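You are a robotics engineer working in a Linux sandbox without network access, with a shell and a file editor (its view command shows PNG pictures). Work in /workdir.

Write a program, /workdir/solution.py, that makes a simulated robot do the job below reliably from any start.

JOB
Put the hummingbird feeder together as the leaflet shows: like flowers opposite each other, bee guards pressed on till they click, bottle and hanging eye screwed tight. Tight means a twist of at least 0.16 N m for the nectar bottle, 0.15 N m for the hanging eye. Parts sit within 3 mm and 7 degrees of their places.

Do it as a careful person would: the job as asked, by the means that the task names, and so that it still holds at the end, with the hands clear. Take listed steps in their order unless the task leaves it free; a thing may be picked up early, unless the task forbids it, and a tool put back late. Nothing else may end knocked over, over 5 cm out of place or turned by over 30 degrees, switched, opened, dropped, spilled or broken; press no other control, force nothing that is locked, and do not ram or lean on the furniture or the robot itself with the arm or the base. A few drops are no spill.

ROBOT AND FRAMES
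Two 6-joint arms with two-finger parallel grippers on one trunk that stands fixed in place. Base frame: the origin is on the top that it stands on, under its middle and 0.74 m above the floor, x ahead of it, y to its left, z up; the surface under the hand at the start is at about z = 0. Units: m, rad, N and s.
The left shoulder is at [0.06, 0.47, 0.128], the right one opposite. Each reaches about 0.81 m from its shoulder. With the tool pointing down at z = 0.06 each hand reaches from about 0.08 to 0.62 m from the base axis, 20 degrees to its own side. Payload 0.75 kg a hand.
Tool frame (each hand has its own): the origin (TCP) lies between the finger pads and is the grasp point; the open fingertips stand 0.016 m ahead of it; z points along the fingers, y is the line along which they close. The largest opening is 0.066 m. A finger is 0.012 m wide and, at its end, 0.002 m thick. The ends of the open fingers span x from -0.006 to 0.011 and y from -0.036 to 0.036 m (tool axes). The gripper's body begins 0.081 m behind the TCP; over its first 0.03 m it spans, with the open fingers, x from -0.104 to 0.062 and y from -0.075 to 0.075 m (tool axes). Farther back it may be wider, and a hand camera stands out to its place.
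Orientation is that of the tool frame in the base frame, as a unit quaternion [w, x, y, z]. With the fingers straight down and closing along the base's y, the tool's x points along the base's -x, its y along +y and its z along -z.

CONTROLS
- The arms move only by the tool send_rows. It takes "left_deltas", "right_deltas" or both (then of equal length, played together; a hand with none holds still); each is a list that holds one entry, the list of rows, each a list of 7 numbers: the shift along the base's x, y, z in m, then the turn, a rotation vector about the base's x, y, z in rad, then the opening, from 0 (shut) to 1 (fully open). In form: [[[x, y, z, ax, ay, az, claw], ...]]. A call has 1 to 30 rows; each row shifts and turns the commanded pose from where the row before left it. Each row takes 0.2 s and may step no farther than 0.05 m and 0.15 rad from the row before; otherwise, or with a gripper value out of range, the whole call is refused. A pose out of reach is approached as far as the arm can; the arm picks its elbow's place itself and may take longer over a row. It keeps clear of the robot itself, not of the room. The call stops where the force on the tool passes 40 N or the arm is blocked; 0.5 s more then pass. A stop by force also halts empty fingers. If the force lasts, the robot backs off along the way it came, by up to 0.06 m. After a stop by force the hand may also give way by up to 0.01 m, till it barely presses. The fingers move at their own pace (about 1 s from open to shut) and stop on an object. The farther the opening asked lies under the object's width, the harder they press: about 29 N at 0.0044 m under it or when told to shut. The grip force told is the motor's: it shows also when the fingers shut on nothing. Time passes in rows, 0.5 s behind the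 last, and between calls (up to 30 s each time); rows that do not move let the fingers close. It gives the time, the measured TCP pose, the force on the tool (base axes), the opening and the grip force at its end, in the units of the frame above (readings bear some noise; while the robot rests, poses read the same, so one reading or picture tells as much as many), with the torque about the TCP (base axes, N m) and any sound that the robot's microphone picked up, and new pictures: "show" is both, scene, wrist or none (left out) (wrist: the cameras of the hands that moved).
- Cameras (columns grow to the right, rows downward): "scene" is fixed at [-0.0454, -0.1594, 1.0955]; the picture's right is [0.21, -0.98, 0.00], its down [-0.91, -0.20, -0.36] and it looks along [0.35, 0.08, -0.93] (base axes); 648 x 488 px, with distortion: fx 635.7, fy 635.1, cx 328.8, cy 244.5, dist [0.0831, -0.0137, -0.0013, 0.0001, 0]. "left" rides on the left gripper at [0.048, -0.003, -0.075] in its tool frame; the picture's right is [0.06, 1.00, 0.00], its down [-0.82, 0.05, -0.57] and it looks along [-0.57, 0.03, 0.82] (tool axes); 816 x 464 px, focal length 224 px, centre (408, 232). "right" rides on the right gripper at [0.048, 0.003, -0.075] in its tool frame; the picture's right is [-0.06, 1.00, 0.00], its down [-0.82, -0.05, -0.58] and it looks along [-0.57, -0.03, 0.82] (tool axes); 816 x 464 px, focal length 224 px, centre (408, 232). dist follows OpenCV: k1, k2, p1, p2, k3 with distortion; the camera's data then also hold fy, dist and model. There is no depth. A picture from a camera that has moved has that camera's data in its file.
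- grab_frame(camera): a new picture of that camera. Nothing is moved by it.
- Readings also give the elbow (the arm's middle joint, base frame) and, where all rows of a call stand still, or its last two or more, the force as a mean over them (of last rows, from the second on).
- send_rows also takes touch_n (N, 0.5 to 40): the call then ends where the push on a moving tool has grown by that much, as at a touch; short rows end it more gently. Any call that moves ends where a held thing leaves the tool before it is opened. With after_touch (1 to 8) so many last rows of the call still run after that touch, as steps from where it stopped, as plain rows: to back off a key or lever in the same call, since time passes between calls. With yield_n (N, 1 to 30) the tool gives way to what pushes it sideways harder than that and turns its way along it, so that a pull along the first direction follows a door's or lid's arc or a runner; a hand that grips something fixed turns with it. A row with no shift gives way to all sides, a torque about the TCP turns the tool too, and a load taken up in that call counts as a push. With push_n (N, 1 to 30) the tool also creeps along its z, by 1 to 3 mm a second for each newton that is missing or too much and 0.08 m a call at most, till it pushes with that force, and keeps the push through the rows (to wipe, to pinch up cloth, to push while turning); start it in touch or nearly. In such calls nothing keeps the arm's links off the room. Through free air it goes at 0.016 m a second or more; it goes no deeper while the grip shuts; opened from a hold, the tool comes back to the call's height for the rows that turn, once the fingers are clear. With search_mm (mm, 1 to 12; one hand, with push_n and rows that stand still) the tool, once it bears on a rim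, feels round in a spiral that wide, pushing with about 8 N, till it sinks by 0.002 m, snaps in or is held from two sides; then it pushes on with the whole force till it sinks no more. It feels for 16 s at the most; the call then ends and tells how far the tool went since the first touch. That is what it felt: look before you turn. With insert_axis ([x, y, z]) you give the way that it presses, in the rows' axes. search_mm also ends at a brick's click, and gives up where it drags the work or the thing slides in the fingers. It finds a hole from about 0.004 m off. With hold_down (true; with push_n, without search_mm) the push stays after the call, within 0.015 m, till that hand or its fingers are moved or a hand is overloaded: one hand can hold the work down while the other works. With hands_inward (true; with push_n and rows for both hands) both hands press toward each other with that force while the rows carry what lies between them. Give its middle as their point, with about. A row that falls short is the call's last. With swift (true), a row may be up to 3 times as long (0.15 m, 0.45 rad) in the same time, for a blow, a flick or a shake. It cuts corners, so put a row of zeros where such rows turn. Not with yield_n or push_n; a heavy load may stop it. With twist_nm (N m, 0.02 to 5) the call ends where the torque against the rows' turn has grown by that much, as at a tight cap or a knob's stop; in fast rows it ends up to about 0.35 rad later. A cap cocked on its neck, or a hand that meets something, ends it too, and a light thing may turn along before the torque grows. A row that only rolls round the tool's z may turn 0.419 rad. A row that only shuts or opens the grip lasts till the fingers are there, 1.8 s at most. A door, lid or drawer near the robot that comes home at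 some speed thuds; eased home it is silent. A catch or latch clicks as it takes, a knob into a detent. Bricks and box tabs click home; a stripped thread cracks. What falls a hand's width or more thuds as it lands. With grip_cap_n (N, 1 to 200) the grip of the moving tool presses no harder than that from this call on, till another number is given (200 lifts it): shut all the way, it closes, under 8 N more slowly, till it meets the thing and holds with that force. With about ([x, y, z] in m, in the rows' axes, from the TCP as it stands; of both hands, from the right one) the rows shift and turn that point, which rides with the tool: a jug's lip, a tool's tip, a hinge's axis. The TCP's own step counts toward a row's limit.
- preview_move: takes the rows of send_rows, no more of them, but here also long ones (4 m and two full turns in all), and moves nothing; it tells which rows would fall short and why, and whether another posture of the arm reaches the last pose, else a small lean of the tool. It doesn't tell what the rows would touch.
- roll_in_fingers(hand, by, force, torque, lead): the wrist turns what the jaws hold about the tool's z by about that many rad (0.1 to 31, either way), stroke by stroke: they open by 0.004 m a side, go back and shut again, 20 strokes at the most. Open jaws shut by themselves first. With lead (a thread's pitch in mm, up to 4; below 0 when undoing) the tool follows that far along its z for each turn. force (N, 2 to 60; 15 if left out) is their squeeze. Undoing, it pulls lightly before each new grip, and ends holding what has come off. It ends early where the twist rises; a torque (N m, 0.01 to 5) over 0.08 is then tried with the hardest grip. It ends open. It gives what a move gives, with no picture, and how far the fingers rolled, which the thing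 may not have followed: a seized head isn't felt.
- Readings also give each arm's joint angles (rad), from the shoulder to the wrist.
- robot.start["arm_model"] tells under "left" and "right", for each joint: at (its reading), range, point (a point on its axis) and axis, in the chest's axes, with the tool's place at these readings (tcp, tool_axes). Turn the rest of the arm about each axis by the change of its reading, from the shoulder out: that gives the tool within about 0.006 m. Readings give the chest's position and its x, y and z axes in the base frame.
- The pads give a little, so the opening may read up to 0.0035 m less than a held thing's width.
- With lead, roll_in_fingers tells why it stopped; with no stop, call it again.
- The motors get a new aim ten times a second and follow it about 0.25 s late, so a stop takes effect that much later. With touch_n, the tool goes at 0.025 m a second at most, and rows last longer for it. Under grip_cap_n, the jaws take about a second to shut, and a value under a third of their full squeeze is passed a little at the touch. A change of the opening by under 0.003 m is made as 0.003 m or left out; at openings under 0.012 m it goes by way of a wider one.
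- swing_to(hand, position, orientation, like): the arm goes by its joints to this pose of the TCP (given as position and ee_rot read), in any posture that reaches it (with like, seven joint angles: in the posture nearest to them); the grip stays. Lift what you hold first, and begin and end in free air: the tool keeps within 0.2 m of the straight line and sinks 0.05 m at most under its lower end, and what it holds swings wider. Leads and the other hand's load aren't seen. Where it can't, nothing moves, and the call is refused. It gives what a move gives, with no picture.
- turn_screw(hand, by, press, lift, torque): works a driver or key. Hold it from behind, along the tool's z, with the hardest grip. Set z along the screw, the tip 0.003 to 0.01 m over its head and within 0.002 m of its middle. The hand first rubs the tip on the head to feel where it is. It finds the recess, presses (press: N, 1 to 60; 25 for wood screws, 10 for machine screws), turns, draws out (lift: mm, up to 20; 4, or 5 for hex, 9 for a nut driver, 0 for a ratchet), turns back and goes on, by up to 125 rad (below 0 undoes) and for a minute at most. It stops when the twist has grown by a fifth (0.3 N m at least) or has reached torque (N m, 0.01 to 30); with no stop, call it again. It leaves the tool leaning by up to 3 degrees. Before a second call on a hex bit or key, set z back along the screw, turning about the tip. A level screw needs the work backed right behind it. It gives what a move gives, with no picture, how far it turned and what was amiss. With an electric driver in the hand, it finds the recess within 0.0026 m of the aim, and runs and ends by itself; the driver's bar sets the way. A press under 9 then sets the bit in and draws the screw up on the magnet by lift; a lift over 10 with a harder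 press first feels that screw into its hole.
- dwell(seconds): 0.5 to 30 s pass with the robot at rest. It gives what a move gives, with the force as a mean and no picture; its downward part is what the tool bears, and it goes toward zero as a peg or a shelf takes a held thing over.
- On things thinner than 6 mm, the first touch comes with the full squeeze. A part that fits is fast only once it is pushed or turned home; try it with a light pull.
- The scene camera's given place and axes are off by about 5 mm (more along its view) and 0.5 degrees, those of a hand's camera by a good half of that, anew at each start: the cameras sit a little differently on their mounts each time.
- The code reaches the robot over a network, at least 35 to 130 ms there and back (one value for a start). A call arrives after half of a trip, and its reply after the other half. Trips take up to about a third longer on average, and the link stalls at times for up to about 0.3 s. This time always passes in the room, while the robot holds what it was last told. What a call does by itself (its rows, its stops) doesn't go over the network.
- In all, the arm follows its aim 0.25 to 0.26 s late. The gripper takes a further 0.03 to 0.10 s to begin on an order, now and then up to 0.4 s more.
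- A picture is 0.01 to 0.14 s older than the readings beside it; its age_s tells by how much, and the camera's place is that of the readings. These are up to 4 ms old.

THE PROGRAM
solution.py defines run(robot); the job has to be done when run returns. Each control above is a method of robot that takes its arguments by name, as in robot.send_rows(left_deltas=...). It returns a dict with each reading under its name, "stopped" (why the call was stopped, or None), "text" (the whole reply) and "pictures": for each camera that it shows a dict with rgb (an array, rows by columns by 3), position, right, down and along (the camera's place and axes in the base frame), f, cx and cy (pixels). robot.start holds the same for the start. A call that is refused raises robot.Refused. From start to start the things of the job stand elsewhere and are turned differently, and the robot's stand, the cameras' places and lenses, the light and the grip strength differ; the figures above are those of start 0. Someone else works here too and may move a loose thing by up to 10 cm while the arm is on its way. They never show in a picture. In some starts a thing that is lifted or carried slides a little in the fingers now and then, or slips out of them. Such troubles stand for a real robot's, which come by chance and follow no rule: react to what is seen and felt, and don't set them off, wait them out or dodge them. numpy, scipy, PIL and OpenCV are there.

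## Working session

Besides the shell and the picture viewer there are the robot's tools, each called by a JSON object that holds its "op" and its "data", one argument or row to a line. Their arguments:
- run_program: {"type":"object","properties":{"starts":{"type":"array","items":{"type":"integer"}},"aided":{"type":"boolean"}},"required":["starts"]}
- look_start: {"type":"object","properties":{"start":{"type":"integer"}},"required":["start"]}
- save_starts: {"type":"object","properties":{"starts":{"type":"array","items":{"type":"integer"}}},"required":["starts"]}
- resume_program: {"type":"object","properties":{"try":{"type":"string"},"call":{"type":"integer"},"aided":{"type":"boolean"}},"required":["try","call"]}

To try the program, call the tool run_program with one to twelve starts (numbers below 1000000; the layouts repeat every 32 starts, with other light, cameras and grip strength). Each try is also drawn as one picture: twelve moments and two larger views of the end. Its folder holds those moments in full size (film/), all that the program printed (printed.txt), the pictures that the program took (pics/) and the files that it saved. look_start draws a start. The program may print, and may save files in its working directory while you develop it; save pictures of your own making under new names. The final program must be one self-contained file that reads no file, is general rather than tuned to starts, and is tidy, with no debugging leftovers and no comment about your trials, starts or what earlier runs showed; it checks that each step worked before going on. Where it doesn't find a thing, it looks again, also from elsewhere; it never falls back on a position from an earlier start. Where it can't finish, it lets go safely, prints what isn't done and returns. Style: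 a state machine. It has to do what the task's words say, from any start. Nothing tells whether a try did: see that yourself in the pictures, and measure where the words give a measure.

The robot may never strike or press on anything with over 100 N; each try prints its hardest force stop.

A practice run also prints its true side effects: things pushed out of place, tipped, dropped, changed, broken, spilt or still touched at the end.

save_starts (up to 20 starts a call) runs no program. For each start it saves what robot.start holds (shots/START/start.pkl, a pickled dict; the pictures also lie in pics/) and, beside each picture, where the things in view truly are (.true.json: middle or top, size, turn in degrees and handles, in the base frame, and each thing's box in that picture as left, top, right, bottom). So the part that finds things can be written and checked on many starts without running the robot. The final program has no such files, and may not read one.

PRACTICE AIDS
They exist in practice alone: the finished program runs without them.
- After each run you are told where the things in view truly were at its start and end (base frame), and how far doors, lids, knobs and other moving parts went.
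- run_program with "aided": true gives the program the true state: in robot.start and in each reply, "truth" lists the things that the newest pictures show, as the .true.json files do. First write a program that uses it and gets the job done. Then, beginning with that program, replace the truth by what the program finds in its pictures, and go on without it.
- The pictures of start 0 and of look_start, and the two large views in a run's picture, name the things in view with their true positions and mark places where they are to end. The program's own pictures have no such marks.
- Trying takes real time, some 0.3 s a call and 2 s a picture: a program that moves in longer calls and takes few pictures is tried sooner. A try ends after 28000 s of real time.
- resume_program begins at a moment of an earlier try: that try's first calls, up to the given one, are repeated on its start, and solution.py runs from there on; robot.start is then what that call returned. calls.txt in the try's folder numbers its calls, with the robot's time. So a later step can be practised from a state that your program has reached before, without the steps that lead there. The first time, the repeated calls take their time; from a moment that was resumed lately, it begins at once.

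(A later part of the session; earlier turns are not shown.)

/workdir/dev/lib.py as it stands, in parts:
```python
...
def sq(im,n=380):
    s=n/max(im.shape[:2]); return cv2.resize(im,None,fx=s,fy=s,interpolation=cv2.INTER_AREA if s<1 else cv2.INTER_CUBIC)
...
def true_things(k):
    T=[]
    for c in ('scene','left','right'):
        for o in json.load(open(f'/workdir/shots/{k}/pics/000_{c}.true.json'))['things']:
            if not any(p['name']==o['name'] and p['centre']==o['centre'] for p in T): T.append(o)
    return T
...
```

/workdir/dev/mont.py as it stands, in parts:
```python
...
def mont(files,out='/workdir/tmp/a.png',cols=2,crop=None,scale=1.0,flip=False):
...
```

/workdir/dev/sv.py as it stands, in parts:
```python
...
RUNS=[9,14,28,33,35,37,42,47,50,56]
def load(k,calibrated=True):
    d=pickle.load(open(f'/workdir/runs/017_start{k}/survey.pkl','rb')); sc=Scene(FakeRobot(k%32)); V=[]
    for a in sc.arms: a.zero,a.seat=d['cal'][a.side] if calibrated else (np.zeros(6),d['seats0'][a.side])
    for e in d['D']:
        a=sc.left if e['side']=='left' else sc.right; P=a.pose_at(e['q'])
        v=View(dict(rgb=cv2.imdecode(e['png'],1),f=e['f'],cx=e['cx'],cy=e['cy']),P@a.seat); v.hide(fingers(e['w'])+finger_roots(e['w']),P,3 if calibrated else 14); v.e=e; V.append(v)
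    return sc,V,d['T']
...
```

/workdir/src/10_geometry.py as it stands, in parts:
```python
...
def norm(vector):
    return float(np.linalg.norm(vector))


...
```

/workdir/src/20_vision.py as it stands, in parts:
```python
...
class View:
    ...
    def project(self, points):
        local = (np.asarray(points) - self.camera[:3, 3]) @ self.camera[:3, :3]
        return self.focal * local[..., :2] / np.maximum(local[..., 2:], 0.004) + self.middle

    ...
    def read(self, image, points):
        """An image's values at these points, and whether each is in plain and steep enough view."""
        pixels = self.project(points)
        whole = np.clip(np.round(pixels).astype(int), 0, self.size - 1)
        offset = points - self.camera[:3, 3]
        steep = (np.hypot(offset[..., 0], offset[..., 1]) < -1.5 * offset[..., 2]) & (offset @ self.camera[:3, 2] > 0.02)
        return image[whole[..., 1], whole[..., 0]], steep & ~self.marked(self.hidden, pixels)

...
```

```bash
cd /workdir && cat dev/aid.py dev/true.py dev/lib.py dev/sv.py dev/d1.py dev/e12.py
```

```text
import pickle
np.set_printoptions(precision=4, suppress=True, linewidth=200)
LOG=open('log.txt','w')
def log(*a): print(*a,file=LOG); LOG.flush()
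def truth(link,n): return [o for o in link.reply['truth'] if o['name']==n]
def park(a): return frame([0.25,-a.sense*0.42,0.25],hand_axes(0))
def up(a,h=0.03):
    P=shifted(a.pose,[0,0,h]); return P if a.ease(P)>0 else a.pose
def clear_of_room(P,low=0.1):
    pts=carry(P,[[x,y,z] for x in (-.11,.065) for y in(-.08,.08) for z in (-.08,-.13)]+[[0,0,-.22],[0,0,.016]])
    return pts[:,0].max()<0.53 and np.linalg.norm(pts[:,:2]-[-.02,0],axis=1).min()>0.09 and pts[:,2].min()>low
def calibrate(link,a,B):
    c=Calibration(a); rng=np.random.default_rng(1); C=[]; b=B[:3,3]; az=heading(b-a.shoulder)
    while len(C)<60:
        yaw=az+rng.uniform(-2.8,2.8); R=turn([*rng.uniform(-.6,.6,2),0])@hand_axes(yaw)
        P=frame(b+[0,0,0.04]-R[:,2]*rng.uniform(0.09,0.13)+about_z(yaw)@[rng.uniform(0.02,0.05),0,0],R)
        if a.ease(P)>.15 and a.room.gap(a.outline(P))>.04: C.append(P)
    Q=np.array([a.joints_for(P) for P in C])*[1,2,2,1.5,1.5,.5]; sel=[int(np.argmin(abs(Q[:,5])))]
    while len(sel)<8: sel.append(int(np.argmax(np.min(np.linalg.norm(Q[:,None]-Q[sel],axis=2),axis=1))))
    sel.sort(key=lambda i:Q[i,5])
    for i in sel:
        a.travel(C[i]); v=a.look(); f=fit(v,BASE,B,[.02,.02,.02,.05,.05,.05],(25,16,10,6,4,3,2))
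        if f.good():
            c.add(v,f); m,B=c.solve()
        log(round(f.agreement,2),round(m,2),B[:2,3])
    log('before fingers',(c.errors*1000).round(1)); c.measure_fingers(); m,B=c.solve(); log(a.side,c.tips and c.tips[0]*1000,m,(c.errors*1000).round(1),B[:2,3])
    a.travel(park(a)); return B
def begin(robot,sides=('left','right')):
    link=Link(robot); room=Room(); A={s:Arm(link,room,s) for s in ('left','right')}; furnish(room,robot.start['truth'])
    for a in A.values(): a.travel(park(a))
    o=[o for o in robot.start['truth'] if o['name']=='feeder base'][0]; B=on_table(*o['centre'][:2],math.radians(o['yaw']))
    for s in sides: A[s].B=calibrate(link,A[s],B)
    return link,A
TXT=open('texts.txt','w'); _call=Link.call; NCALL=[0]
def call(self,name,**k):
    r=_call(self,name,**k); NCALL[0]+=1
    print(f'#{NCALL[0]}',name,{a:(b if 'deltas' not in a else len(b[0])) for a,b in k.items()},r['text'][:1500] if name!='grab_frame' else '',file=TXT); TXT.flush(); return r
Link.call=call
_send=Arm.send
def send(self,aims,**o):
    s=_send(self,aims,**o)
    if s and not o: log('STOP',NCALL[0],s,np.array(aims))
    return s
Arm.send=send

def furnish(room,T):
    room.things={}
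    for i,o in enumerate(T):
        c=np.array(o['centre']); d=np.array([math.cos(math.radians(o['yaw'])),math.sin(math.radians(o['yaw']))]); n=o['name']
        if n=='leaflet':
            room.things[n]=[(*(c[:2]+d*s+np.array([-d[1],d[0]])*t),.035,h) for s in np.linspace(-.19,.19,14) for t,h in ((-.062,.06),(-.04,.12),(-.02,.18),(0,.27))]
        elif n=='nectar bottle' and o['tilt']>45: room.things[n]=[(*(c[:2]+d*s),.033,.059) for s in (-.04,0,.04)]
        else: room.things[n+('' if sum(p['name']==n for p in T)==1 else str(i))]=[(*c[:2],o['size'][0]/2,o['foot_top_z'][1])]
REC=[]
def send(self,aims,free=True,**o):
    s=_send(self,aims,free,**o); REC.append(dict(n=NCALL[0],side=self.side,aim=self.aim,q=self.joints,f=self.reading('wrist_force'),m=self.reading('ft_torque'),adrift=self.adrift,free=free,pose=self.read_pose))
    if s: log('STOP',NCALL[0],s)
    return s
Arm.send=send
def mm(v): return (np.asarray(v)*1000).round(1)
def tr(link,name,near=None):
    O=truth(link,name)
    if not O: return None
    o=O[0] if near is None else min(O,key=lambda o:norm(np.array(o['centre'][:2])-near[:2]))
    return o
def show(view,items,name):
    im=cv2.resize(np.clip(view.rgb,0,255).astype(np.uint8)[:,:,::-1],None,fx=2,fy=2,interpolation=cv2.INTER_CUBIC)
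    for shape,pose in items:
        P,n,r=view.contour(shape,pose)
        for w in view.project(carry(pose,P)): cv2.circle(im,tuple(np.round((w+.5)*16-4).astype(int)),6,(255,255,0),-1,cv2.LINE_AA,3)
    cv2.imwrite(f'o{NCALL[0]:03d}_{name}.jpg',im[:640,300:1332])

def begin2(robot,sides=('right',)):
    sc=Scene(robot); T=list(robot.start['truth'])
    if not any(o['name']=='leaflet' for o in T): T.append(dict(name='leaflet',centre=[.58,-.03,.133],yaw=-90))
    furnish_scene(sc,T)
    for a in sc.arms: a.travel(a.home)
    T=sc.base.pose
    for a in sc.arms:
        if a.side in sides:
            B=calibrate(sc.link,a,T); d=wrap(heading(T[:3,3]-a.shoulder)-heading(B[:3,3]-a.shoulder)); a.zero=a.zero+[a.sense*d,0,0,0,0,0]
    return sc,Handling(sc)
NAMES={v:k for k,v in KINDS.items()}
def tp(sc,part):
    o=tr(sc.link,NAMES[part.kind],part.place); return o and (o['centre'],o['yaw'],o['tilt'],o['foot_top_z'])
def heard(sc): return [l for l in sc.link.reply['text'].split('\n') if not l.startswith(('left','right_','right j','chest','t:'))]
_fit=fit
def fit(view,shape,guess,*a,**k):
    f=_fit(view,shape,guess,*a,**k)
    if SHOW[0]: show(view,[(shape,f.pose)],shape.colour); log('   fit',NCALL[0],shape.colour,round(f.agreement,2),f.points,mm(f.pose[:3,3]-guess[:3,3]),np.degrees(turn_of(f.pose[:3,:3]@guess[:3,:3].T)).round(1))
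    return f
SHOW=[0]

KINDS={'feeder base':FEEDER_BASE,'perch ring':PERCH_RING,'pink flower':PINK_FLOWER,'white flower':WHITE_FLOWER,'bee guard':BEE_GUARD,'nectar bottle':NECTAR_BOTTLE,'ant moat':ANT_MOAT,'hanging eye':HANGING_EYE}
def true_pose(o):
    k=KINDS[o['name']]; yaw=math.radians(o['yaw']); t=math.radians(o['tilt']); c=np.array(o['centre'])
    if t<.3: return frame([*c[:2],o['foot_top_z'][0]],about_z(yaw))
    R=about_z(yaw-math.pi/2)@about_y(t)@about_z(math.pi/2) if k is HANGING_EYE else about_z(yaw)@about_y(t)
    return frame(c-R@k.middle,R)
def furnish_scene(sc,T):
    sc.room.things={}; sc.parts=[]
    for o in T:
        c=np.array(o['centre']); d=np.array([math.cos(math.radians(o['yaw'])),math.sin(math.radians(o['yaw']))]); n=o['name']
        if n=='leaflet': sc.room.things[n]=[(*(c[:2]+d*s+np.array([-d[1],d[0]])*t),.035,h) for s in np.linspace(-.19,.19,14) for t,h in ((-.062,.06),(-.04,.12),(-.02,.18),(0,.27))]
        elif n=='bottle holder': sc.room.things[n]=[(*c[:2],.04,.017)]
        else:
            p=Part(KINDS[n],true_pose(o)); sc.parts.append(p); sc.note(p,p.pose)
            if p.kind is FEEDER_BASE: sc.base=p
import glob,pickle,json,sys
sys.path.insert(0,'/workdir/dev')
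from mont import mont
for _f in sorted(glob.glob('/workdir/src/[0-8]*.py')): exec(compile(open(_f).read(),_f,'exec'))
np.set_printoptions(precision=4, suppress=True, linewidth=200)
from scipy.optimize import least_squares
def campose(p): return frame(p['position'],Rotation.from_matrix(np.array([p['right'],p['down'],p['along']]).T).as_matrix())
def toolpose(r,h):
    w,x,y,z=r[h+'_ee_rot']; return frame(r[h+'_position'],Rotation.from_quat([x,y,z,w]).as_matrix())
def draw(view,items,scale=2,pad=25,box=None):
    im=cv2.resize(np.clip(view.rgb,0,255).astype(np.uint8)[:,:,::-1],None,fx=scale,fy=scale,interpolation=cv2.INTER_CUBIC); U=[]
    for shape,pose in items:
        P,n,r=view.contour(shape,pose); u=view.project(carry(pose,P)); U.append(u)
        for w in u: cv2.circle(im,tuple(np.round((w+.5)*scale*8-4).astype(int)),5,(255,255,0),-1,cv2.LINE_AA,3)
    U=np.vstack(U)
    if box is None:
        if not len(U): return im[:50,:50]
        box=np.r_[np.maximum(U.min(0)-pad,0),U.max(0)+pad]
    b=(np.array(box)*scale).astype(int); return im[b[1]:b[3],b[0]:b[2]]
def sq(im,n=380):
    s=n/max(im.shape[:2]); return cv2.resize(im,None,fx=s,fy=s,interpolation=cv2.INTER_AREA if s<1 else cv2.INTER_CUBIC)
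def refine_shape(make,s0,free,views,poses,doubt,reaches=(4,3,2,2),sig=3.0):
    """views with poses; optimise shape params (mm). Correspondences by nearest model vertex pairs."""
    s=dict(s0)
    for reach in reaches:
        sh=make(s); H=np.zeros((len(free),)*2); g=np.zeros(len(free))
        for i,v in enumerate(views):
            f=fit(v,sh,poses[i],doubt,(reach,2)); poses[i]=f.pose
            if not f.good(0.4): continue
            P,n,r=v.contour(sh,f.pose); u=v.project(carry(f.pose,P)); o,ok=v.edges(sh.colour,u,n,r,reach)
            P,n,u,o=P[ok],n[ok],u[ok],o[ok]
            allv=np.vstack(list(sh.solids)+list(sh.holes)); k=np.argmin(((P[:,None]-allv[None])**2).sum(-1),1)
            J=[]
            for nm in free:
                s2=make(dict(s,**{nm:s[nm]+0.01})); d=(np.vstack(list(s2.solids)+list(s2.holes))-allv)[k]
                J.append(np.sum((v.project(carry(f.pose,P+d))-u)*n,1)/0.01)
            mv=[np.broadcast_to(a,P.shape) for a in np.eye(3)]+[np.cross(a,P) for a in np.eye(3)]
            Jp=np.stack([np.sum((v.project(carry(f.pose,P+1e-5*m))-u)*n,1)/1e-5 for m in mv],1); J=np.stack(J,1)
            w=1/(1+(o/(reach/2))**2)**2
            A=np.linalg.inv(Jp.T@(Jp*w[:,None])+np.diag(1/np.square(doubt))); Bm=J.T@(Jp*w[:,None])
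            H+=J.T@(J*w[:,None])-Bm@A@Bm.T; g+=J.T@(w*o)-Bm@A@(Jp.T@(w*o))
        d=np.linalg.solve(H+np.eye(len(free))/sig**2,g+np.array([s0[n]-s[n] for n in free])/sig**2)
        for nm,x in zip(free,d): s[nm]+=x
    sd=np.sqrt(np.diag(np.linalg.inv(H+np.eye(len(free))/sig**2)))
    print({n:'%.2f+-%.2f'%(s[n],e) for n,e in zip(free,sd)})
    return s
exec(open('/workdir/dev/true.py').read())
class FakeRobot:
    def __init__(s,k): s.start=pickle.load(open(f'/workdir/shots/{k}/start.pkl','rb'))
def true_things(k):
    T=[]
    for c in ('scene','left','right'):
        for o in json.load(open(f'/workdir/shots/{k}/pics/000_{c}.true.json'))['things']:
            if not any(p['name']==o['name'] and p['centre']==o['centre'] for p in T): T.append(o)
    return T
def offline(k):
    sc=Scene(FakeRobot(k)); furnish_scene(sc,true_things(k)); return sc,Handling(sc)
from lib import *
RUNS=[9,14,28,33,35,37,42,47,50,56]
def load(k,calibrated=True):
    d=pickle.load(open(f'/workdir/runs/017_start{k}/survey.pkl','rb')); sc=Scene(FakeRobot(k%32)); V=[]
    for a in sc.arms: a.zero,a.seat=d['cal'][a.side] if calibrated else (np.zeros(6),d['seats0'][a.side])
    for e in d['D']:
        a=sc.left if e['side']=='left' else sc.right; P=a.pose_at(e['q'])
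        v=View(dict(rgb=cv2.imdecode(e['png'],1),f=e['f'],cx=e['cx'],cy=e['cy']),P@a.seat); v.hide(fingers(e['w'])+finger_roots(e['w']),P,3 if calibrated else 14); v.e=e; V.append(v)
    return sc,V,d['T']
if __name__=='__main__':
    ims=[]
    for k in (9,14,28,35,47,56):
        sc,V,T=load(k); v=V[9]; ims.append(np.clip(v.rgb,0,255).astype(np.uint8)[:300,:,::-1])
    mont(ims,cols=2)
from sv import *
import time
for k in RUNS:
    sc,V,T=load(k); V=V[:12]; t=time.time(); L=find_leaflet(V); H,hs=find_holder(V)
    l=[o for o in T if o['name']=='leaflet'][0]; h=[o for o in T if o['name']=='bottle holder'][0]
    print(k,'leaflet',mm(L[:2,3]-l['centre'][:2]) if 0 else ((L[:2,3]-l['centre'][:2])*1000).round(),round(np.degrees(heading(L[:3,0]))-l['yaw']-90),'holder',((H-h['centre'][:2])*1000).round(),round(hs,3),'%.1fs'%(time.time()-t))
    for name,kind in KINDS.items():
        t=time.time(); O=[np.array(o['centre'][:2]) for o in T if o['name']==name]; hit=[[] for o in O]; bad=[]
        for i,v in enumerate(V):
            for f in sightings(v,kind):
                c=carry(f.pose,kind.middle); d=[norm(c[:2]-o) for o in O]; j=int(np.argmin(d))
                if d[j]<.012: hit[j].append(f.agreement)
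                else: bad.append('%d:%.2f/%d(%.2f,%.2f%s)'%(i,f.agreement,f.points,c[0],c[1],'u' if f.pose[2,2]>.9 else ''))
        if k in RUNS[:2] or bad or min(len(x) for x in hit)<2 or min(max(x) for x in hit)<.75: print('   ',name,' '.join('%d:%.2f'%(len(x),max(x,default=0)) for x in hit),'| false',len(bad),' '.join(sorted(bad,key=lambda s:s.split(':')[1])[::-1][:3]),'%.1fs'%(time.time()-t))

LOOKOUTS=[(0.25,-0.41,-70),(0.43,-0.36,0),(0.27,-0.27,0),(0.39,-0.13,0),(0.22,-0.07,70),(0.16,-0.22,170)]
def run(robot):
    D=[]; _look=Arm.look; seen={}
    def look(a):
        r=a.link.call("grab_frame",camera=a.side); p=r["pictures"][a.side]
        D.append(dict(side=a.side,q=a.joints,w=a.width,png=cv2.imencode('.png',np.asarray(p['rgb'],np.uint8))[1],f=p['f'],cx=p['cx'],cy=p['cy'],truth=r['truth']))
        v=View(p,a.pose@a.seat); v.hide(fingers(a.width)+finger_roots(a.width),a.pose,3); return v
    Arm.look=look
    sc=Scene(robot); sc.room.things['leaflet']=[(.58,y,.06,.27) for y in np.arange(-.3,.31,.05)]; seats={a.side:a.seat for a in sc.arms}
    for a in sc.arms: a.travel(a.home)
    for a in sc.arms:
        for x,y,yaw in LOOKOUTS: a.travel(frame([x,y*a.sense,.22],hand_axes(math.radians(yaw)*a.sense))); a.look()
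        a.travel(a.home)
    T=[]
    for d in D:
        for o in d['truth']:
            if not any(p['name']==o['name'] and norm(np.array(p['centre'])-o['centre'])<.004 for p in T): T.append(o)
    furnish_scene(sc,T); B0=sc.base.pose
    for a in sc.arms:
        B=calibrate(sc.link,a,B0); d=wrap(heading(B0[:3,3]-a.shoulder)-heading(B[:3,3]-a.shoulder)); a.zero=a.zero+[a.sense*d,0,0,0,0,0]
    pickle.dump(dict(D=D,T=T,seats0=seats,cal={a.side:(a.zero,a.seat) for a in sc.arms}),open('survey.pkl','wb'))
```

```bash
cd /workdir && cat dev/e9.py dev/e11.py dev/p1.py; ls runs | tail -30; df -h /workdir | tail -1
```

```text
def best_pose(a,poses,without,opening):
    def score(P):
        e=min(a.ease(P),a.ease(shifted(P,UP*.04)))
        return -9 if e<0.02 else min(e,.5)+20*min(a.room.gap(a.outline(P,opening),without),.012)
    return max(poses,key=score)
def run(robot):
    link,A=begin(robot,('right',)); a=A['right']; B=a.B; room=a.room; T=robot.start['truth']
    del room.things['feeder base']; room.things['base']=[(*B[:2,3],.076,.034),(*B[:2,3],.0235,.047)]+[(*carry(B,s)[:2],.004,.055) for s in SPOUTS]
    placed=[]; done=[]
    def job(i,shape,k,width,tipz,fold,seat,press):
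        nonlocal B
        o=T[i]; key=o['name']+str(i); F=on_table(*o['centre'][:2],math.radians(o['yaw']))
        a.opening=width+.016
        for it in range(4):
            G=best_pose(a,[F@frame(UP*(tipz+.0155),hand_axes(math.pi/2+j*math.pi/fold))@frame([-.003,0,0]) for j in range(2*fold)],(key,'table'),a.opening); g=inverse(F)@G
            a.travel(shifted(G,UP*(.07 if it==0 else .025))); v=a.look(); f=fit(v,shape,F,[.01,.01,.001,.005,.005,.2],(16,10,6,4,3,2)); show(v,[(shape,f.pose)],'find')
            log('see',o['name'],f.agreement,mm(f.pose[:3,3]),'moved',mm(f.pose[:3,3]-F[:3,3]))
            if not f.good():
                t=tr(link,o['name'],F[:3,3]); F=on_table(*t['centre'][:2],math.radians(t['yaw'])); continue
            d=norm(f.pose[:2,3]-F[:2,3]); F=on_table(*f.pose[:2,3],heading(f.pose[:3,0]))
            if it and d<.003: break
        G=F@g; a.glide(G); log('grasp miss',mm(a.pose[:3,3]-G[:3,3]))
        if abs(a.pose[2,3]-G[2,3])>.002: a.settle(G,.002,3,UP*.008); log('grasp miss',mm(a.pose[:3,3]-G[:3,3]))
        a.grip(0,40 if press else 15); log('width',a.width,a.reading('grip_force'),link.reply['text'].count('click')); H=inverse(a.pose)@F; H[1,3]=0; del room.things[key]
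        a.glide(shifted(a.pose,UP*.03),.01); v=a.look(); f=fit(v,shape,a.pose@H,[.002,.002,.001,.03,.03,.1],(8,4,3,2)); show(v,[(shape,f.pose)],'held'); log('held',f.agreement,mm(H[:3,3]),mm((inverse(a.pose)@f.pose)[:3,3]),f.pose[:3,2]); H=inverse(a.pose)@f.pose
        a.load=carry(H,np.vstack(shape.solids)[::4]*[1,1,0])
        spin=lambda S,yaw: frame(S,about_z(yaw))@inverse(H0)
        H0=frame(H[:3,3],inverse(g)[:3,:3]); S=carry(B,SPOUTS[k]); inward=heading(B[:3,3]-S)
        yaws=[y for y in np.radians(np.arange(0,360,15))]; yaw=min([y for y in yaws if a.ease(spin(S+UP*.08,y))>.05],key=lambda y:abs(wrap(heading(spin(S,y)[:3,0])-inward)))
        a.travel(spin(S+UP*.075,yaw))
        for it in range(2):
            v=a.look(); f=fit(v,shape,a.pose@H,[.002,.002,.001,.03,.03,.1],(6,4,3,2)); H=inverse(a.pose)@f.pose; H0[:3,3]=H[:3,3]; v.hide(shape.solids,f.pose)
            for sh,p in placed: v.hide(sh.solids,B@p,4)
            fb=fit(v,BASE,B,[.003,.003,.001,.005,.005,.02],(8,4,3,2)); show(v,[(shape,f.pose),(BASE,fb.pose)],'over'); log('over',f.agreement,mm(H[:3,3]),'base',fb.agreement,fb.points,mm(fb.pose[:3,3]-B[:3,3]),'spout',mm(carry(fb.pose,SPOUTS[k]+UP*.055)-carry(B,SPOUTS[k]+UP*.055)))
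            B=fb.pose; S=carry(B,SPOUTS[k]+UP*.055); P=spin(S+UP*.004,yaw)
            if it==0 or norm((a.pose-P)[:2,3])>.0007: n=NCALL[0]; a.settle(P); log('settled',NCALL[0]-n,mm(a.pose[:3,3]-P[:3,3]))
        if press:
          for off in [(x,0) for x in (0,1,-1,2,-2)]+[(0,y) for y in (1,-1,2,-2)]+[(0,0)]:
            d=spin(S,yaw)[:3,:3]@[*off,0]*MM; d[2]=0; P=spin(S+d+UP*.003,yaw); a.settle(P,.0005); m0=P[:3,:3].T@(a.pose[:3,3]-spin(S,yaw)[:3,3]); f0=a.reading('wrist_force')
            P=spin(S+d-UP*.005,yaw); r=a.send(a.line(P,.002),free=False); m1=P[:3,:3].T@(a.pose[:3,3]-spin(S,yaw)[:3,3]); f1=a.reading('wrist_force')
            v=a.look(); fi=fit(v,shape,a.pose@H,[.002,.002,.002,.1,.1,.1],(6,4,3,2)); show(v,[(shape,fi.pose)],'in'); t=tr(link,o['name'],S)
            log(off,'hover',mm(m0),f0,'down',mm(m1),f1,'H',mm((inverse(a.pose)@fi.pose)[:3,3]),t['foot_top_z'],t['tilt'])
            if off==(0,0) and len(done): break
            done.append(1); a.glide(spin(S+UP*.006,yaw))
            v=a.look(); f=fit(v,shape,a.pose@H,[.002,.002,.001,.03,.03,.1],(6,4,3,2)); H=inverse(a.pose)@f.pose; H0[:3,3]=H[:3,3]; v.hide(shape.solids,f.pose)
            for sh,p in placed: v.hide(sh.solids,B@p,4)
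            fb=fit(v,BASE,B,[.003,.003,.001,.005,.005,.02],(8,4,3,2)); log('     H',mm(H[:3,3]),'spout',mm(carry(fb.pose,SPOUTS[k]+UP*.055)-S)); B=fb.pose; S=carry(B,SPOUTS[k]+UP*.055)
          P=spin(S-UP*.007,yaw)
        else: P=spin(S+UP*(seat-.055),yaw)
        r=a.send(a.line(P,.003),free=False); log('down',r,mm(a.pose[:3,3]-P[:3,3]),a.reading('wrist_force'))
        a.grip(a.width+.008); a.load=np.zeros((0,3)); placed.append((shape,frame(SPOUTS[k]+UP*seat))); room.things[key]=[(*S[:2],width/2,seat+.013)]
        a.glide(shifted(a.pose,UP*.04),.01); v=a.look(); show(v,[],'after'); log('truth',tr(link,o['name'],S),tr(link,'feeder base'))
        if press:
            a.grip(0); P=frame(S+UP*(.0075+.0152+.004),P[:3,:3])@frame([-.0034,0,0]); a.settle(P); q0=a.joints; a0=a.aim.copy(); p0=a.pose[:3,3]
            for n in range(1,12):
                r=a.send(a.through([a0+np.array([0,.008,.004,0,0,0])*n],.004),free=False); t=tr(link,o['name'],S)
                log('press',n,r,mm(a.pose[:3,3]-p0),'defl',mm(a.aim-a.joints),a.reading('wrist_force'),a.reading('ft_torque'),[l for l in link.reply['text'].split('\n') if not l.startswith(('left','right_','right j','chest','t:'))],t['foot_top_z'])
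                if r or a.reading('wrist_force')[2]>31: break
            a.send(a.through([a0]),free=False); a.opening=.04; a.glide(shifted(a.pose,UP*.03)); v=a.look(); show(v,[],'after'); log('truth',tr(link,o['name'],S),tr(link,'feeder base'))
    ix=lambda n:sorted([i for i,o in enumerate(T) if o['name']==n],key=lambda i:abs(norm(np.array(T[i]['centre'])-a.shoulder)-.35))
    order=sorted(range(4),key=lambda k:norm(carry(B,SPOUTS[k])-a.shoulder))
    try:
        job(ix('white flower')[0],FLOWERS['white'],order[0],.035,.003,5,.034,())
        job(ix('bee guard')[0],GUARD,order[0],.016,.0015,12,.046,(5,10,15,20,25,30))
    finally: pickle.dump(REC,open('rec.pkl','wb'))

STUD=Shape("red",[turned((3.5,133),(3.5,141),count=16)])
CAPS=Shape("red",CAP)
def mount(sc,h,part,top,down,mark=None,peek=0):
    a=sc.right
    m=h.plan(part,[a],[0.0],lambda g:[(0,sc.base.pose@frame(UP*top,about_z(y))) for y in every(24)],[sc.base]+[p for p in sc.parts if p.seat is not None])
    if m is None:
        spots=h.handy_spots(part); r=h.plan(part,sc.arms,SMALL_LEANS,lambda g:[(b,part.kind.resting(p,about_z(y))) for b,p in spots for y in every(12)]); h.set_down(r); log('relocated',tp(sc,part))
        return mount(sc,h,part,top,down,mark,peek)
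    held=h.take(m); log('width',a.width,'held',mm(held[:3,3]),tp(sc,part))
    held,v=sc.in_hand(a,part,held); R=(m.goal@m.grasp)[:3,:3]
    at=lambda S: frame(S,R)@frame(-held[:3,3])
    a.travel(at(m.goal[:3,3]+UP*.02-R[:,0]*peek)); 
    for it in range(2):
        held,v=sc.in_hand(a,part,held); v.hide([part.kind.skin],a.pose@held)
        if mark is None:
            f=fit(v,BASE,sc.base.pose,[.003,.003,.001,.005,.005,.02],(8,4,3,2)); sc.note(sc.base,on_table(*f.pose[:2,3],heading(f.pose[:3,0]))); S=np.r_[f.pose[:2,3],top+f.pose[2,3]]
        elif it==0:
            f=fit(v,mark,sc.base.pose@frame(UP*.034),[.003,.003,.001,.001,.001,.001],WIDE); S=carry(f.pose,UP*(top-.034))
        P=at(S+UP*.004); a.settle(P); log('settled',mm(a.pose[:3,3]-P[:3,3]),mm(S),tp(sc,part),tp(sc,sc.base))
    Q=shifted(P,-UP*(down+.004)); r=a.send(a.line(Q,.002),free=False); log('down',r,mm(a.pose[:3,3]-Q[:3,3]),a.reading('wrist_force'),heard(sc),tp(sc,part)); v=a.look(); show(v,[],'in')
    return m,held
def bearing(a,q,push):
    aim=q+a.lead.mean(axis=0)+a.strain(q,push); aim[1]+=(a.lead[1,1]-a.lead[0,1])/2; return aim
def screw(sc,part,m,pitch,stroke_len,strokes):
    a=sc.right; P0=a.pose; base=P0[:3,3].copy(); q=a.joints
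    def jq(z,roll):
        q=a.solve(frame([*base[:2],z],P0[:3,:3])); q[5]=roll; return q
    def state(w,r=None): log(w,r,'q7 %.2f lag %.3f'%(a.joints[5],a.aim[5]-a.joints[5]),mm(a.pose[:3,3]),a.reading('wrist_force')[2],a.reading('ft_torque')[2],heard(sc),tp(sc,part),tp(sc,sc.base)[:2])
    z0=base[2]
    for stroke in range(strokes):
        z=a.pose[2,3]; r0=a.joints[5]; a.must(a.through([bearing(a,jq(z,r0),7)]),free=False); state('pushed')
        r1=r0+math.pi if stroke_len and r0<-.3 else 2.8
        r=a.send(a.through([bearing(a,jq(z-pitch*(r1-r0)/6.283,r1),7)]),free=False,twist_nm=.1); state('turned',r)
        if r:
            a.anchor(); state('anchored'); z=a.pose[2,3]
            if a.joints[5]>1.5: r=None
            else: break
        z=a.pose[2,3]; aim=jq(z,a.joints[5])+a.lead.mean(axis=0); a.must(a.through([aim]),free=False); a.grip(m.grip.opening); state('open')
        aim[5]=aim[5]-math.pi if stroke_len else -2.8
        if aim[5]<-2.8: aim[5]+=0
        a.must(a.through([aim]),free=False); show(a.look(),[],'back'); a.grip(0); state('regripped %.4f'%a.width)
    for push in (14,20,26):
        r0=a.joints[5]; a.must(a.through([bearing(a,jq(z,r0),push)]),free=False); state('pushed %d'%push)
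        for k in range(1,7):
            r=a.send(a.through([bearing(a,jq(z,r0+.05*k),push)]),free=False); state(' tighten',r)
            if r: a.anchor(); break
    a.must(a.through([jq(z,a.joints[5])+a.lead.mean(axis=0)]),free=False); a.grip(m.grip.opening); a.load=a.load[:0]; a.glide(backed(a.pose,.075),.01); state('done')
def refind(sc,part):
    a=sc.right; v=a.look(); f=fit(v,CAPS,frame([*a.pose[:2,3],.034]),[.01,.01,.003,.001,.001,.001],WIDE); sc.note(sc.base,on_table(*f.pose[:2,3],0))
def run(robot):
    sc,h=begin2(robot); a=sc.right; SHOW[0]=1
    try:
        bottle=sc.loose(NECTAR_BOTTLE)[0]
        if not bottle.upright:
            m=h.righting(bottle); log('plan',m.arm.side,m.score,m.goal[:2,3]); h.set_down(m); log('stood',tp(sc,bottle),mm(bottle.pose[:3,3]))
        m,held=mount(sc,h,bottle,.047,.006)
        screw(sc,bottle,m,.003,0,7); bottle.seat=frame(UP*.034); refind(sc,bottle)
        moat=sc.loose(ANT_MOAT)[0]; m,held=mount(sc,h,moat,.175,.019,CAPS,.032); moat.seat=frame(UP*.156); h.let_go(m,sc.base.pose@moat.seat); show(a.look(),[],'moat'); log(tp(sc,moat))
        eye=sc.loose(HANGING_EYE)[0]; m=h.righting(eye); log('plan',m.arm.side,m.score,m.goal[:2,3],m.goal[2,2]); h.set_down(m); log('stood',tp(sc,eye),mm(eye.pose[:3,3]))
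        m,held=mount(sc,h,eye,.175,.006,STUD,.015)
        screw(sc,eye,m,.0015,1,14); show(a.look(),[],'end')
    except Trouble as t: log('TROUBLE',t); show(a.look(),[],'trouble')
    finally: pickle.dump(REC,open('rec.pkl','wb'))
from lib import *
import time
for k in range(32):
    sc,h=offline(k); s=f'{k:2d}'
    for p in sc.loose(PINK_FLOWER,WHITE_FLOWER,BEE_GUARD): sc.lift(p)
    for kind in (NECTAR_BOTTLE,HANGING_EYE):
        p=sc.loose(kind)[0]
        if p.upright: s+=' upright'; continue
        t=time.time(); m=h.righting(p); t=time.time()-t
        if m:
            a=p.pose@m.grasp; b=m.goal@m.grasp; tl=lambda P:np.degrees(angle_between(P[:3,2],-UP))*np.sign(P[2,0])
            s+=f' | {kind.name[-3:]} {m.arm.side[0]} sc {m.score:.1f} tilt {tl(a):.0f}->{tl(b):.0f} short {np.degrees(angle_between(m.goal[:3,2],UP)):.0f} ease {m.arm.ease(a):.2f} {m.arm.ease(b):.2f} low {carry(m.goal,kind.skin)[:,2].min()*1000:.0f} {t:.1f}s'
        else: s+=f' | {kind.name[-3:]} none {t:.1f}s'
        sc.lift(p)
    print(s)
005_start0
006_start27
006_start4
006_start7
007_start4
008_start1
008_start15
009_start15
010_start1
010_start15
011_start1
011_start15
012_start15
013_start11
013_start27
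014_start11
014_start27
015_start27
015_start7
016_start7
017_start14
017_start28
017_start33
017_start35
017_start37
017_start42
017_start47
017_start50
017_start56
017_start9
/dev/vda        252G  2.6G   79G   4% /
```

View /workdir/start0/pics/000_scene.png

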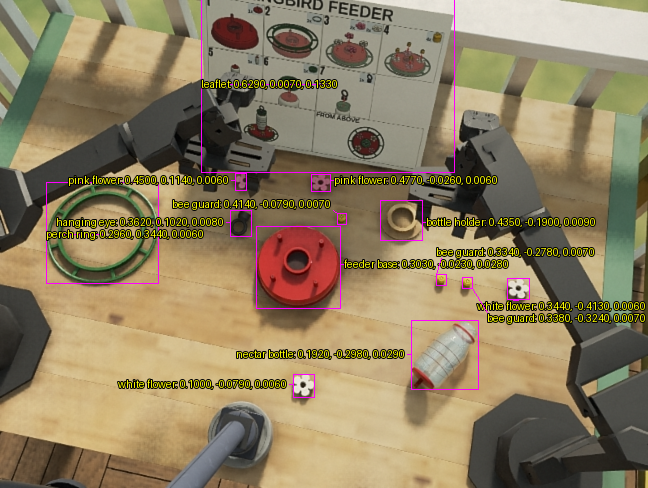

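```bash
cd /workdir && ls runs/016_start7 runs/017_start9 | head -60; cat dev/mont.py; python3 - <<'E'
import sys; sys.path.insert(0,'dev')
from lib import *
for k in range(32):
    T=true_things(k); s=f'{k:2d} '
    for n in ('feeder base','perch ring','nectar bottle','bottle holder','ant moat','hanging eye'):
        o=[o for o in T if o['name']==n]
        s+=n.split()[-1][:3]+(' %.2f,%.2f '%tuple(o[0]['centre'][:2]) if o else ' ? ')
    s+=' F '+' '.join('%.2f,%.2f'%tuple(o['centre'][:2]) for o in T if 'flower' in o['name'])
    s+=' G '+' '.join('%.2f,%.2f'%tuple(o['centre'][:2]) for o in T if 'guard' in o['name'])
    print(s.replace('0.','.'))
E
```

```text
runs/016_start7:
calls.txt
film
film.png
log.txt
o023_red.jpg
o025_red.jpg
o030_red.jpg
o034_red.jpg
o036_red.jpg
o038_red.jpg
o043_red.jpg
o045_red.jpg
o051_red.jpg
o058_in.jpg
o065_back.jpg
o074_back.jpg
o083_back.jpg
o093_back.jpg
o122_red.jpg
o124_green.jpg
o126_green.jpg
o128_green.jpg
o132_green.jpg
o134_green.jpg
o134_red.jpg
o137_green.jpg
o142_in.jpg
o145_moat.jpg
pics
printed.txt
rec.pkl
solution.py
texts.txt

runs/017_start9:
calls.txt
film
film.png
log.txt
pics
printed.txt
solution.py
survey.pkl
texts.txt
import cv2,numpy as np,sys
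def mont(files,out='/workdir/tmp/a.png',cols=2,crop=None,scale=1.0,flip=False):
    ims=[]
    for f in files:
        im=cv2.imread(f) if isinstance(f,str) else f
        if crop: im=im[crop[1]:crop[3],crop[0]:crop[2]]
        if flip: im=im[::-1,::-1]
        im=cv2.resize(im,None,fx=scale,fy=scale,interpolation=cv2.INTER_CUBIC if scale>1 else cv2.INTER_AREA).copy()
        if isinstance(f,str): cv2.putText(im,f.split('/')[-1][:-4],(4,16),0,0.55,(255,255,0),1)
        ims.append(im)
    H=max(i.shape[0] for i in ims); W=max(i.shape[1] for i in ims)
    ims=[np.pad(i,((0,H-i.shape[0]),(0,W-i.shape[1]),(0,0))) for i in ims]
    while len(ims)%cols: ims.append(np.zeros_like(ims[0]))
    cv2.imwrite(out,np.vstack([np.hstack(ims[i:i+cols]) for i in range(0,len(ims),cols)]))
 0 bas .30,-.02 rin .30,.34 bot .19,-.30 hol .43,-.19 moa .53,-.40 eye .36,.10  F .10,-.08 .45,.11 .34,-.41 .48,-.03 G .41,-.08 .49,-.28 .33,-.28 .34,-.32
 1 bas .32,.00 rin .28,.31 bot .15,-.34 hol .43,-.19 moa .39,-.33 eye .35,-.11  F .19,.06 .43,-.00 .29,-.24 .46,-.37 G .46,-.28 .42,-.06 .16,-.14 .18,-.06
 2 bas .27,.05 rin .33,.27 bot .35,-.19 hol .39,-.14 moa .14,-.34 eye .40,.04  F .11,-.04 .41,-.35 .48,-.19 .20,-.21 G .21,-.12 .16,-.17 .25,-.15 .13,-.12
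 3 bas .26,-.04 rin .12,.20 bot .37,-.29 hol .37,-.29 moa .42,-.42 eye .34,.16  F .16,-.23 .34,-.38 .25,-.25 .25,-.42 G .01,-.26 -.00,-.21 .24,-.48 .37,-.14
 4 bas .23,-.00 rin .24,.30 bot .10,-.21 hol .43,-.19 moa .36,-.30 eye .29,-.20  F .20,-.17 .62,-.30 .38,-.05 .40,.11 G .35,-.12 .44,-.11 .24,-.35 .34,-.36
 5 bas .31,.07 rin .36,.31 bot .28,-.10 hol .43,-.14 moa .39,-.38 eye .45,.05  F .16,.05 .15,-.08 .41,-.05 .20,-.20 G .25,-.04 .38,-.29 .51,-.22 .33,-.04
 6 bas .24,-.05 rin .37,.29 bot .28,-.23 hol .43,-.24 moa .44,-.43 eye .41,.08  F .45,-.09 .26,-.36 .43,-.33 .26,-.47 G .26,-.41 .50,-.16 .21,-.36 .15,-.24
 7 bas .19,-.02 rin .19,.28 bot .04,-.22 hol .39,-.24 moa .42,-.46 eye .41,.10  F .28,-.16 .27,-.24 .39,-.03 .43,-.32 G .30,-.50 .21,-.35 .27,-.36
 8 bas .33,-.01 rin .40,.25 bot .50,-.26 hol .43,-.19 moa .28,-.39 eye .45,-.08  F .48,.02 .27,-.22 .14,-.06 .39,-.40 G .18,.02 .12,-.11 .25,-.28 .47,-.35
 9 bas .21,-.02 rin .31,.24 bot .43,-.12 hol .43,-.19 moa .44,-.29 eye .35,.05  F .57,-.25 .27,-.40 .23,-.29 .18,-.21 G .46,.09 .35,-.02 .37,-.39 .23,-.36
10 bas .33,.03 rin .29,.30 bot .18,.01 hol .43,-.19 moa .57,-.28 eye .47,.34  F .13,-.12 .48,.01 .15,-.25 .21,-.10 G .23,-.19 .29,-.20 .35,-.16 .30,-.29
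11 bas .20,-.03 rin .22,.22 bot .27,-.28 hol .39,-.24 moa .35,-.33 eye .35,-.10  F .37,.03 .41,.17 .26,-.45 .50,-.35 G .34,-.52 .42,-.11 .15,-.28 .19,-.21
12 bas .23,.01 rin .35,.33 bot .32,-.26 hol .43,-.19 moa .09,-.33 eye .44,.10  F .04,-.12 .41,.01 .43,-.37 .21,-.13 G .43,-.31 .46,.01 .23,-.35 .41,-.11
13 bas .26,-.03 rin .27,.29 bot .44,-.39 hol .39,-.19 moa .41,-.06 eye .40,.10  F .25,-.31 .24,-.38 .13,.02 .06,-.27 G .09,-.13 .37,-.26 .34,-.35 .09,-.20
14 bas .33,.07 rin .33,.31 bot .38,-.47 hol .43,-.19 moa .51,-.30 eye .45,-.04  F .17,.04 .12,-.26 .23,-.07 .24,-.19 G .43,-.30 .16,-.16 .11,-.20 .57,-.35
15 bas .30,.10 rin .30,.34 bot .32,-.42 hol .43,-.14 moa .46,-.02 eye .47,.08  F .30,-.02 .07,-.09 .32,-.29 .21,-.17 G .24,-.09 .24,-.02 .32,-.21 .15,-.25
16 bas .25,.00 rin .28,.31 bot .34,-.24 hol .42,-.20 moa .33,-.17 eye .45,.01  F .22,-.47 .13,-.31 .36,.02 .38,-.40 G .11,-.21 .17,-.14 .18,-.34 .51,-.11
17 bas .17,.04 rin .28,.36 bot .47,-.34 hol .43,-.19 moa .13,-.17 eye .41,.02  F .22,-.11 .33,-.01 .34,-.11 .35,-.26 G .26,-.42 .28,-.19 .31,-.41 .38,-.11
18 bas .29,.02 rin .24,.34 bot .11,-.17 hol .39,-.14 moa .46,-.24 eye .17,-.10  F .36,.15 .08,-.13 .28,-.27 .44,-.02 G .10,.03 .34,-.22 .25,-.11 .36,-.39
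19 bas .18,-.02 rin .28,.26 bot .34,-.23 hol .43,-.19 moa .39,.06 eye .45,-.09  F .49,-.35 .34,-.02 .29,-.38 .37,-.07 G .17,-.20 .46,-.02 .21,-.17 .50,-.14
20 bas .23,.06 rin .29,.33 bot .31,-.21 hol .43,-.14 moa .58,-.29 eye .40,.13  F .40,.05 .29,-.24 .18,-.09 .37,-.27 G .25,-.30 .30,-.31 .08,-.17 .17,-.29
21 bas .32,-.05 rin .30,.20 bot .33,-.33 hol .44,-.24 moa .22,-.31 eye .33,-.16  F .38,-.49 .45,.03 .55,-.37 .37,-.38 G .14,-.12 .19,-.14 .51,-.35 .43,-.36
22 bas .32,.02 rin .28,.28 bot .35,-.19 hol .43,-.19 moa .41,-.45 eye .19,.10  F .45,-.32 .46,.00 .27,-.32 .18,-.20 G .14,-.10 .48,-.07 .37,-.37 .19,-.30
23 bas .22,.07 rin .33,.35 bot .38,-.41 hol .43,-.14 moa .34,-.30 eye .36,-.01  F .23,-.19 .35,-.15 .44,.00 .40,.19 G .18,-.31 .29,-.14 .17,-.12 .30,-.04
24 bas .21,.04 rin .31,.42 bot .43,-.03 hol .43,-.14 moa .59,-.29 eye .44,.12  F .33,-.22 .37,.16 .20,-.18 .15,-.29 G .11,-.23 .26,-.22 .39,-.21 .31,-.30
25 bas .17,-.16 rin .35,.34 bot .47,-.35 hol .43,-.19 moa .14,-.34 eye .35,.02  F .18,-.02 .39,.11 .29,-.30 .39,-.09 G .40,-.28 .27,-.43 .24,-.02 .34,-.17
26 bas .29,.02 rin .30,.28 bot .28,-.17 hol .43,-.19 moa .54,-.29 eye .47,-.00  F .29,-.35 .15,-.12 .41,-.48 .27,-.28 G .16,-.25 .41,-.39 .38,-.26 .45,-.12
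27 bas .21,-.08 rin .24,.30 bot .46,-.09 hol .43,-.19 moa .47,-.28 eye .44,.06  F .12,-.29 .21,-.25 .24,-.38 .36,.06 G .36,-.33 .43,-.05 .30,-.35 .33,-.24
28 bas .28,-.04 rin .29,.30 bot .51,-.41 hol .39,-.24 moa .35,-.45 eye .43,.03  F .28,-.17 .09,-.24 .17,-.27 .12,-.02 G .28,-.25 .20,-.22 .03,-.24 .41,-.35
29 bas .34,-.01 rin .39,.30 bot .25,-.42 hol .43,-.19 moa .11,-.07 eye .33,.13  F .31,-.18 .20,-.16 .25,-.33 .47,-.01 G .33,-.24 .41,-.31 .40,-.36 .32,-.44
30 bas .20,.07 rin .38,.37 bot .47,-.07 hol .43,-.19 moa .28,-.20 eye .16,-.11  F .23,-.10 .35,.10 .21,-.30 .28,-.28 G .50,-.32 .33,-.26 .36,.01 .46,-.30
31 bas .38,.02 rin .27,.35 bot .33,-.18 hol .43,-.19 moa .39,-.42 eye .41,.14  F .24,.18 .23,-.00 .57,-.28 .17,-.17 G .14,-.00 .27,-.06 .42,-.28 .36,-.31
```

```bash
cd /workdir/dev && cat > b1.py <<'E'
from sv import *
ims=[]
for k in RUNS:
    sc,V,T=load(k); o=[o for o in T if o['name']=='nectar bottle'][0]; c=np.array(o['centre'])
    d=[(norm(v.camera[:2,3]-c[:2]),i) for i,v in enumerate(V[:12]) if v.read(v.rgb,c[None])[1][0]]
    for _,i in sorted(d)[:2]:
        v=V[i]; u=v.project(c).astype(int); im=np.pad(np.clip(v.rgb,0,255).astype(np.uint8)[:,:,::-1],((90,90),(90,90),(0,0)))
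        ims.append(sq(im[u[1]:u[1]+180,u[0]:u[0]+180],250))
mont(ims,cols=5)
E
python3 b1.py
```

```text
(no output)
```

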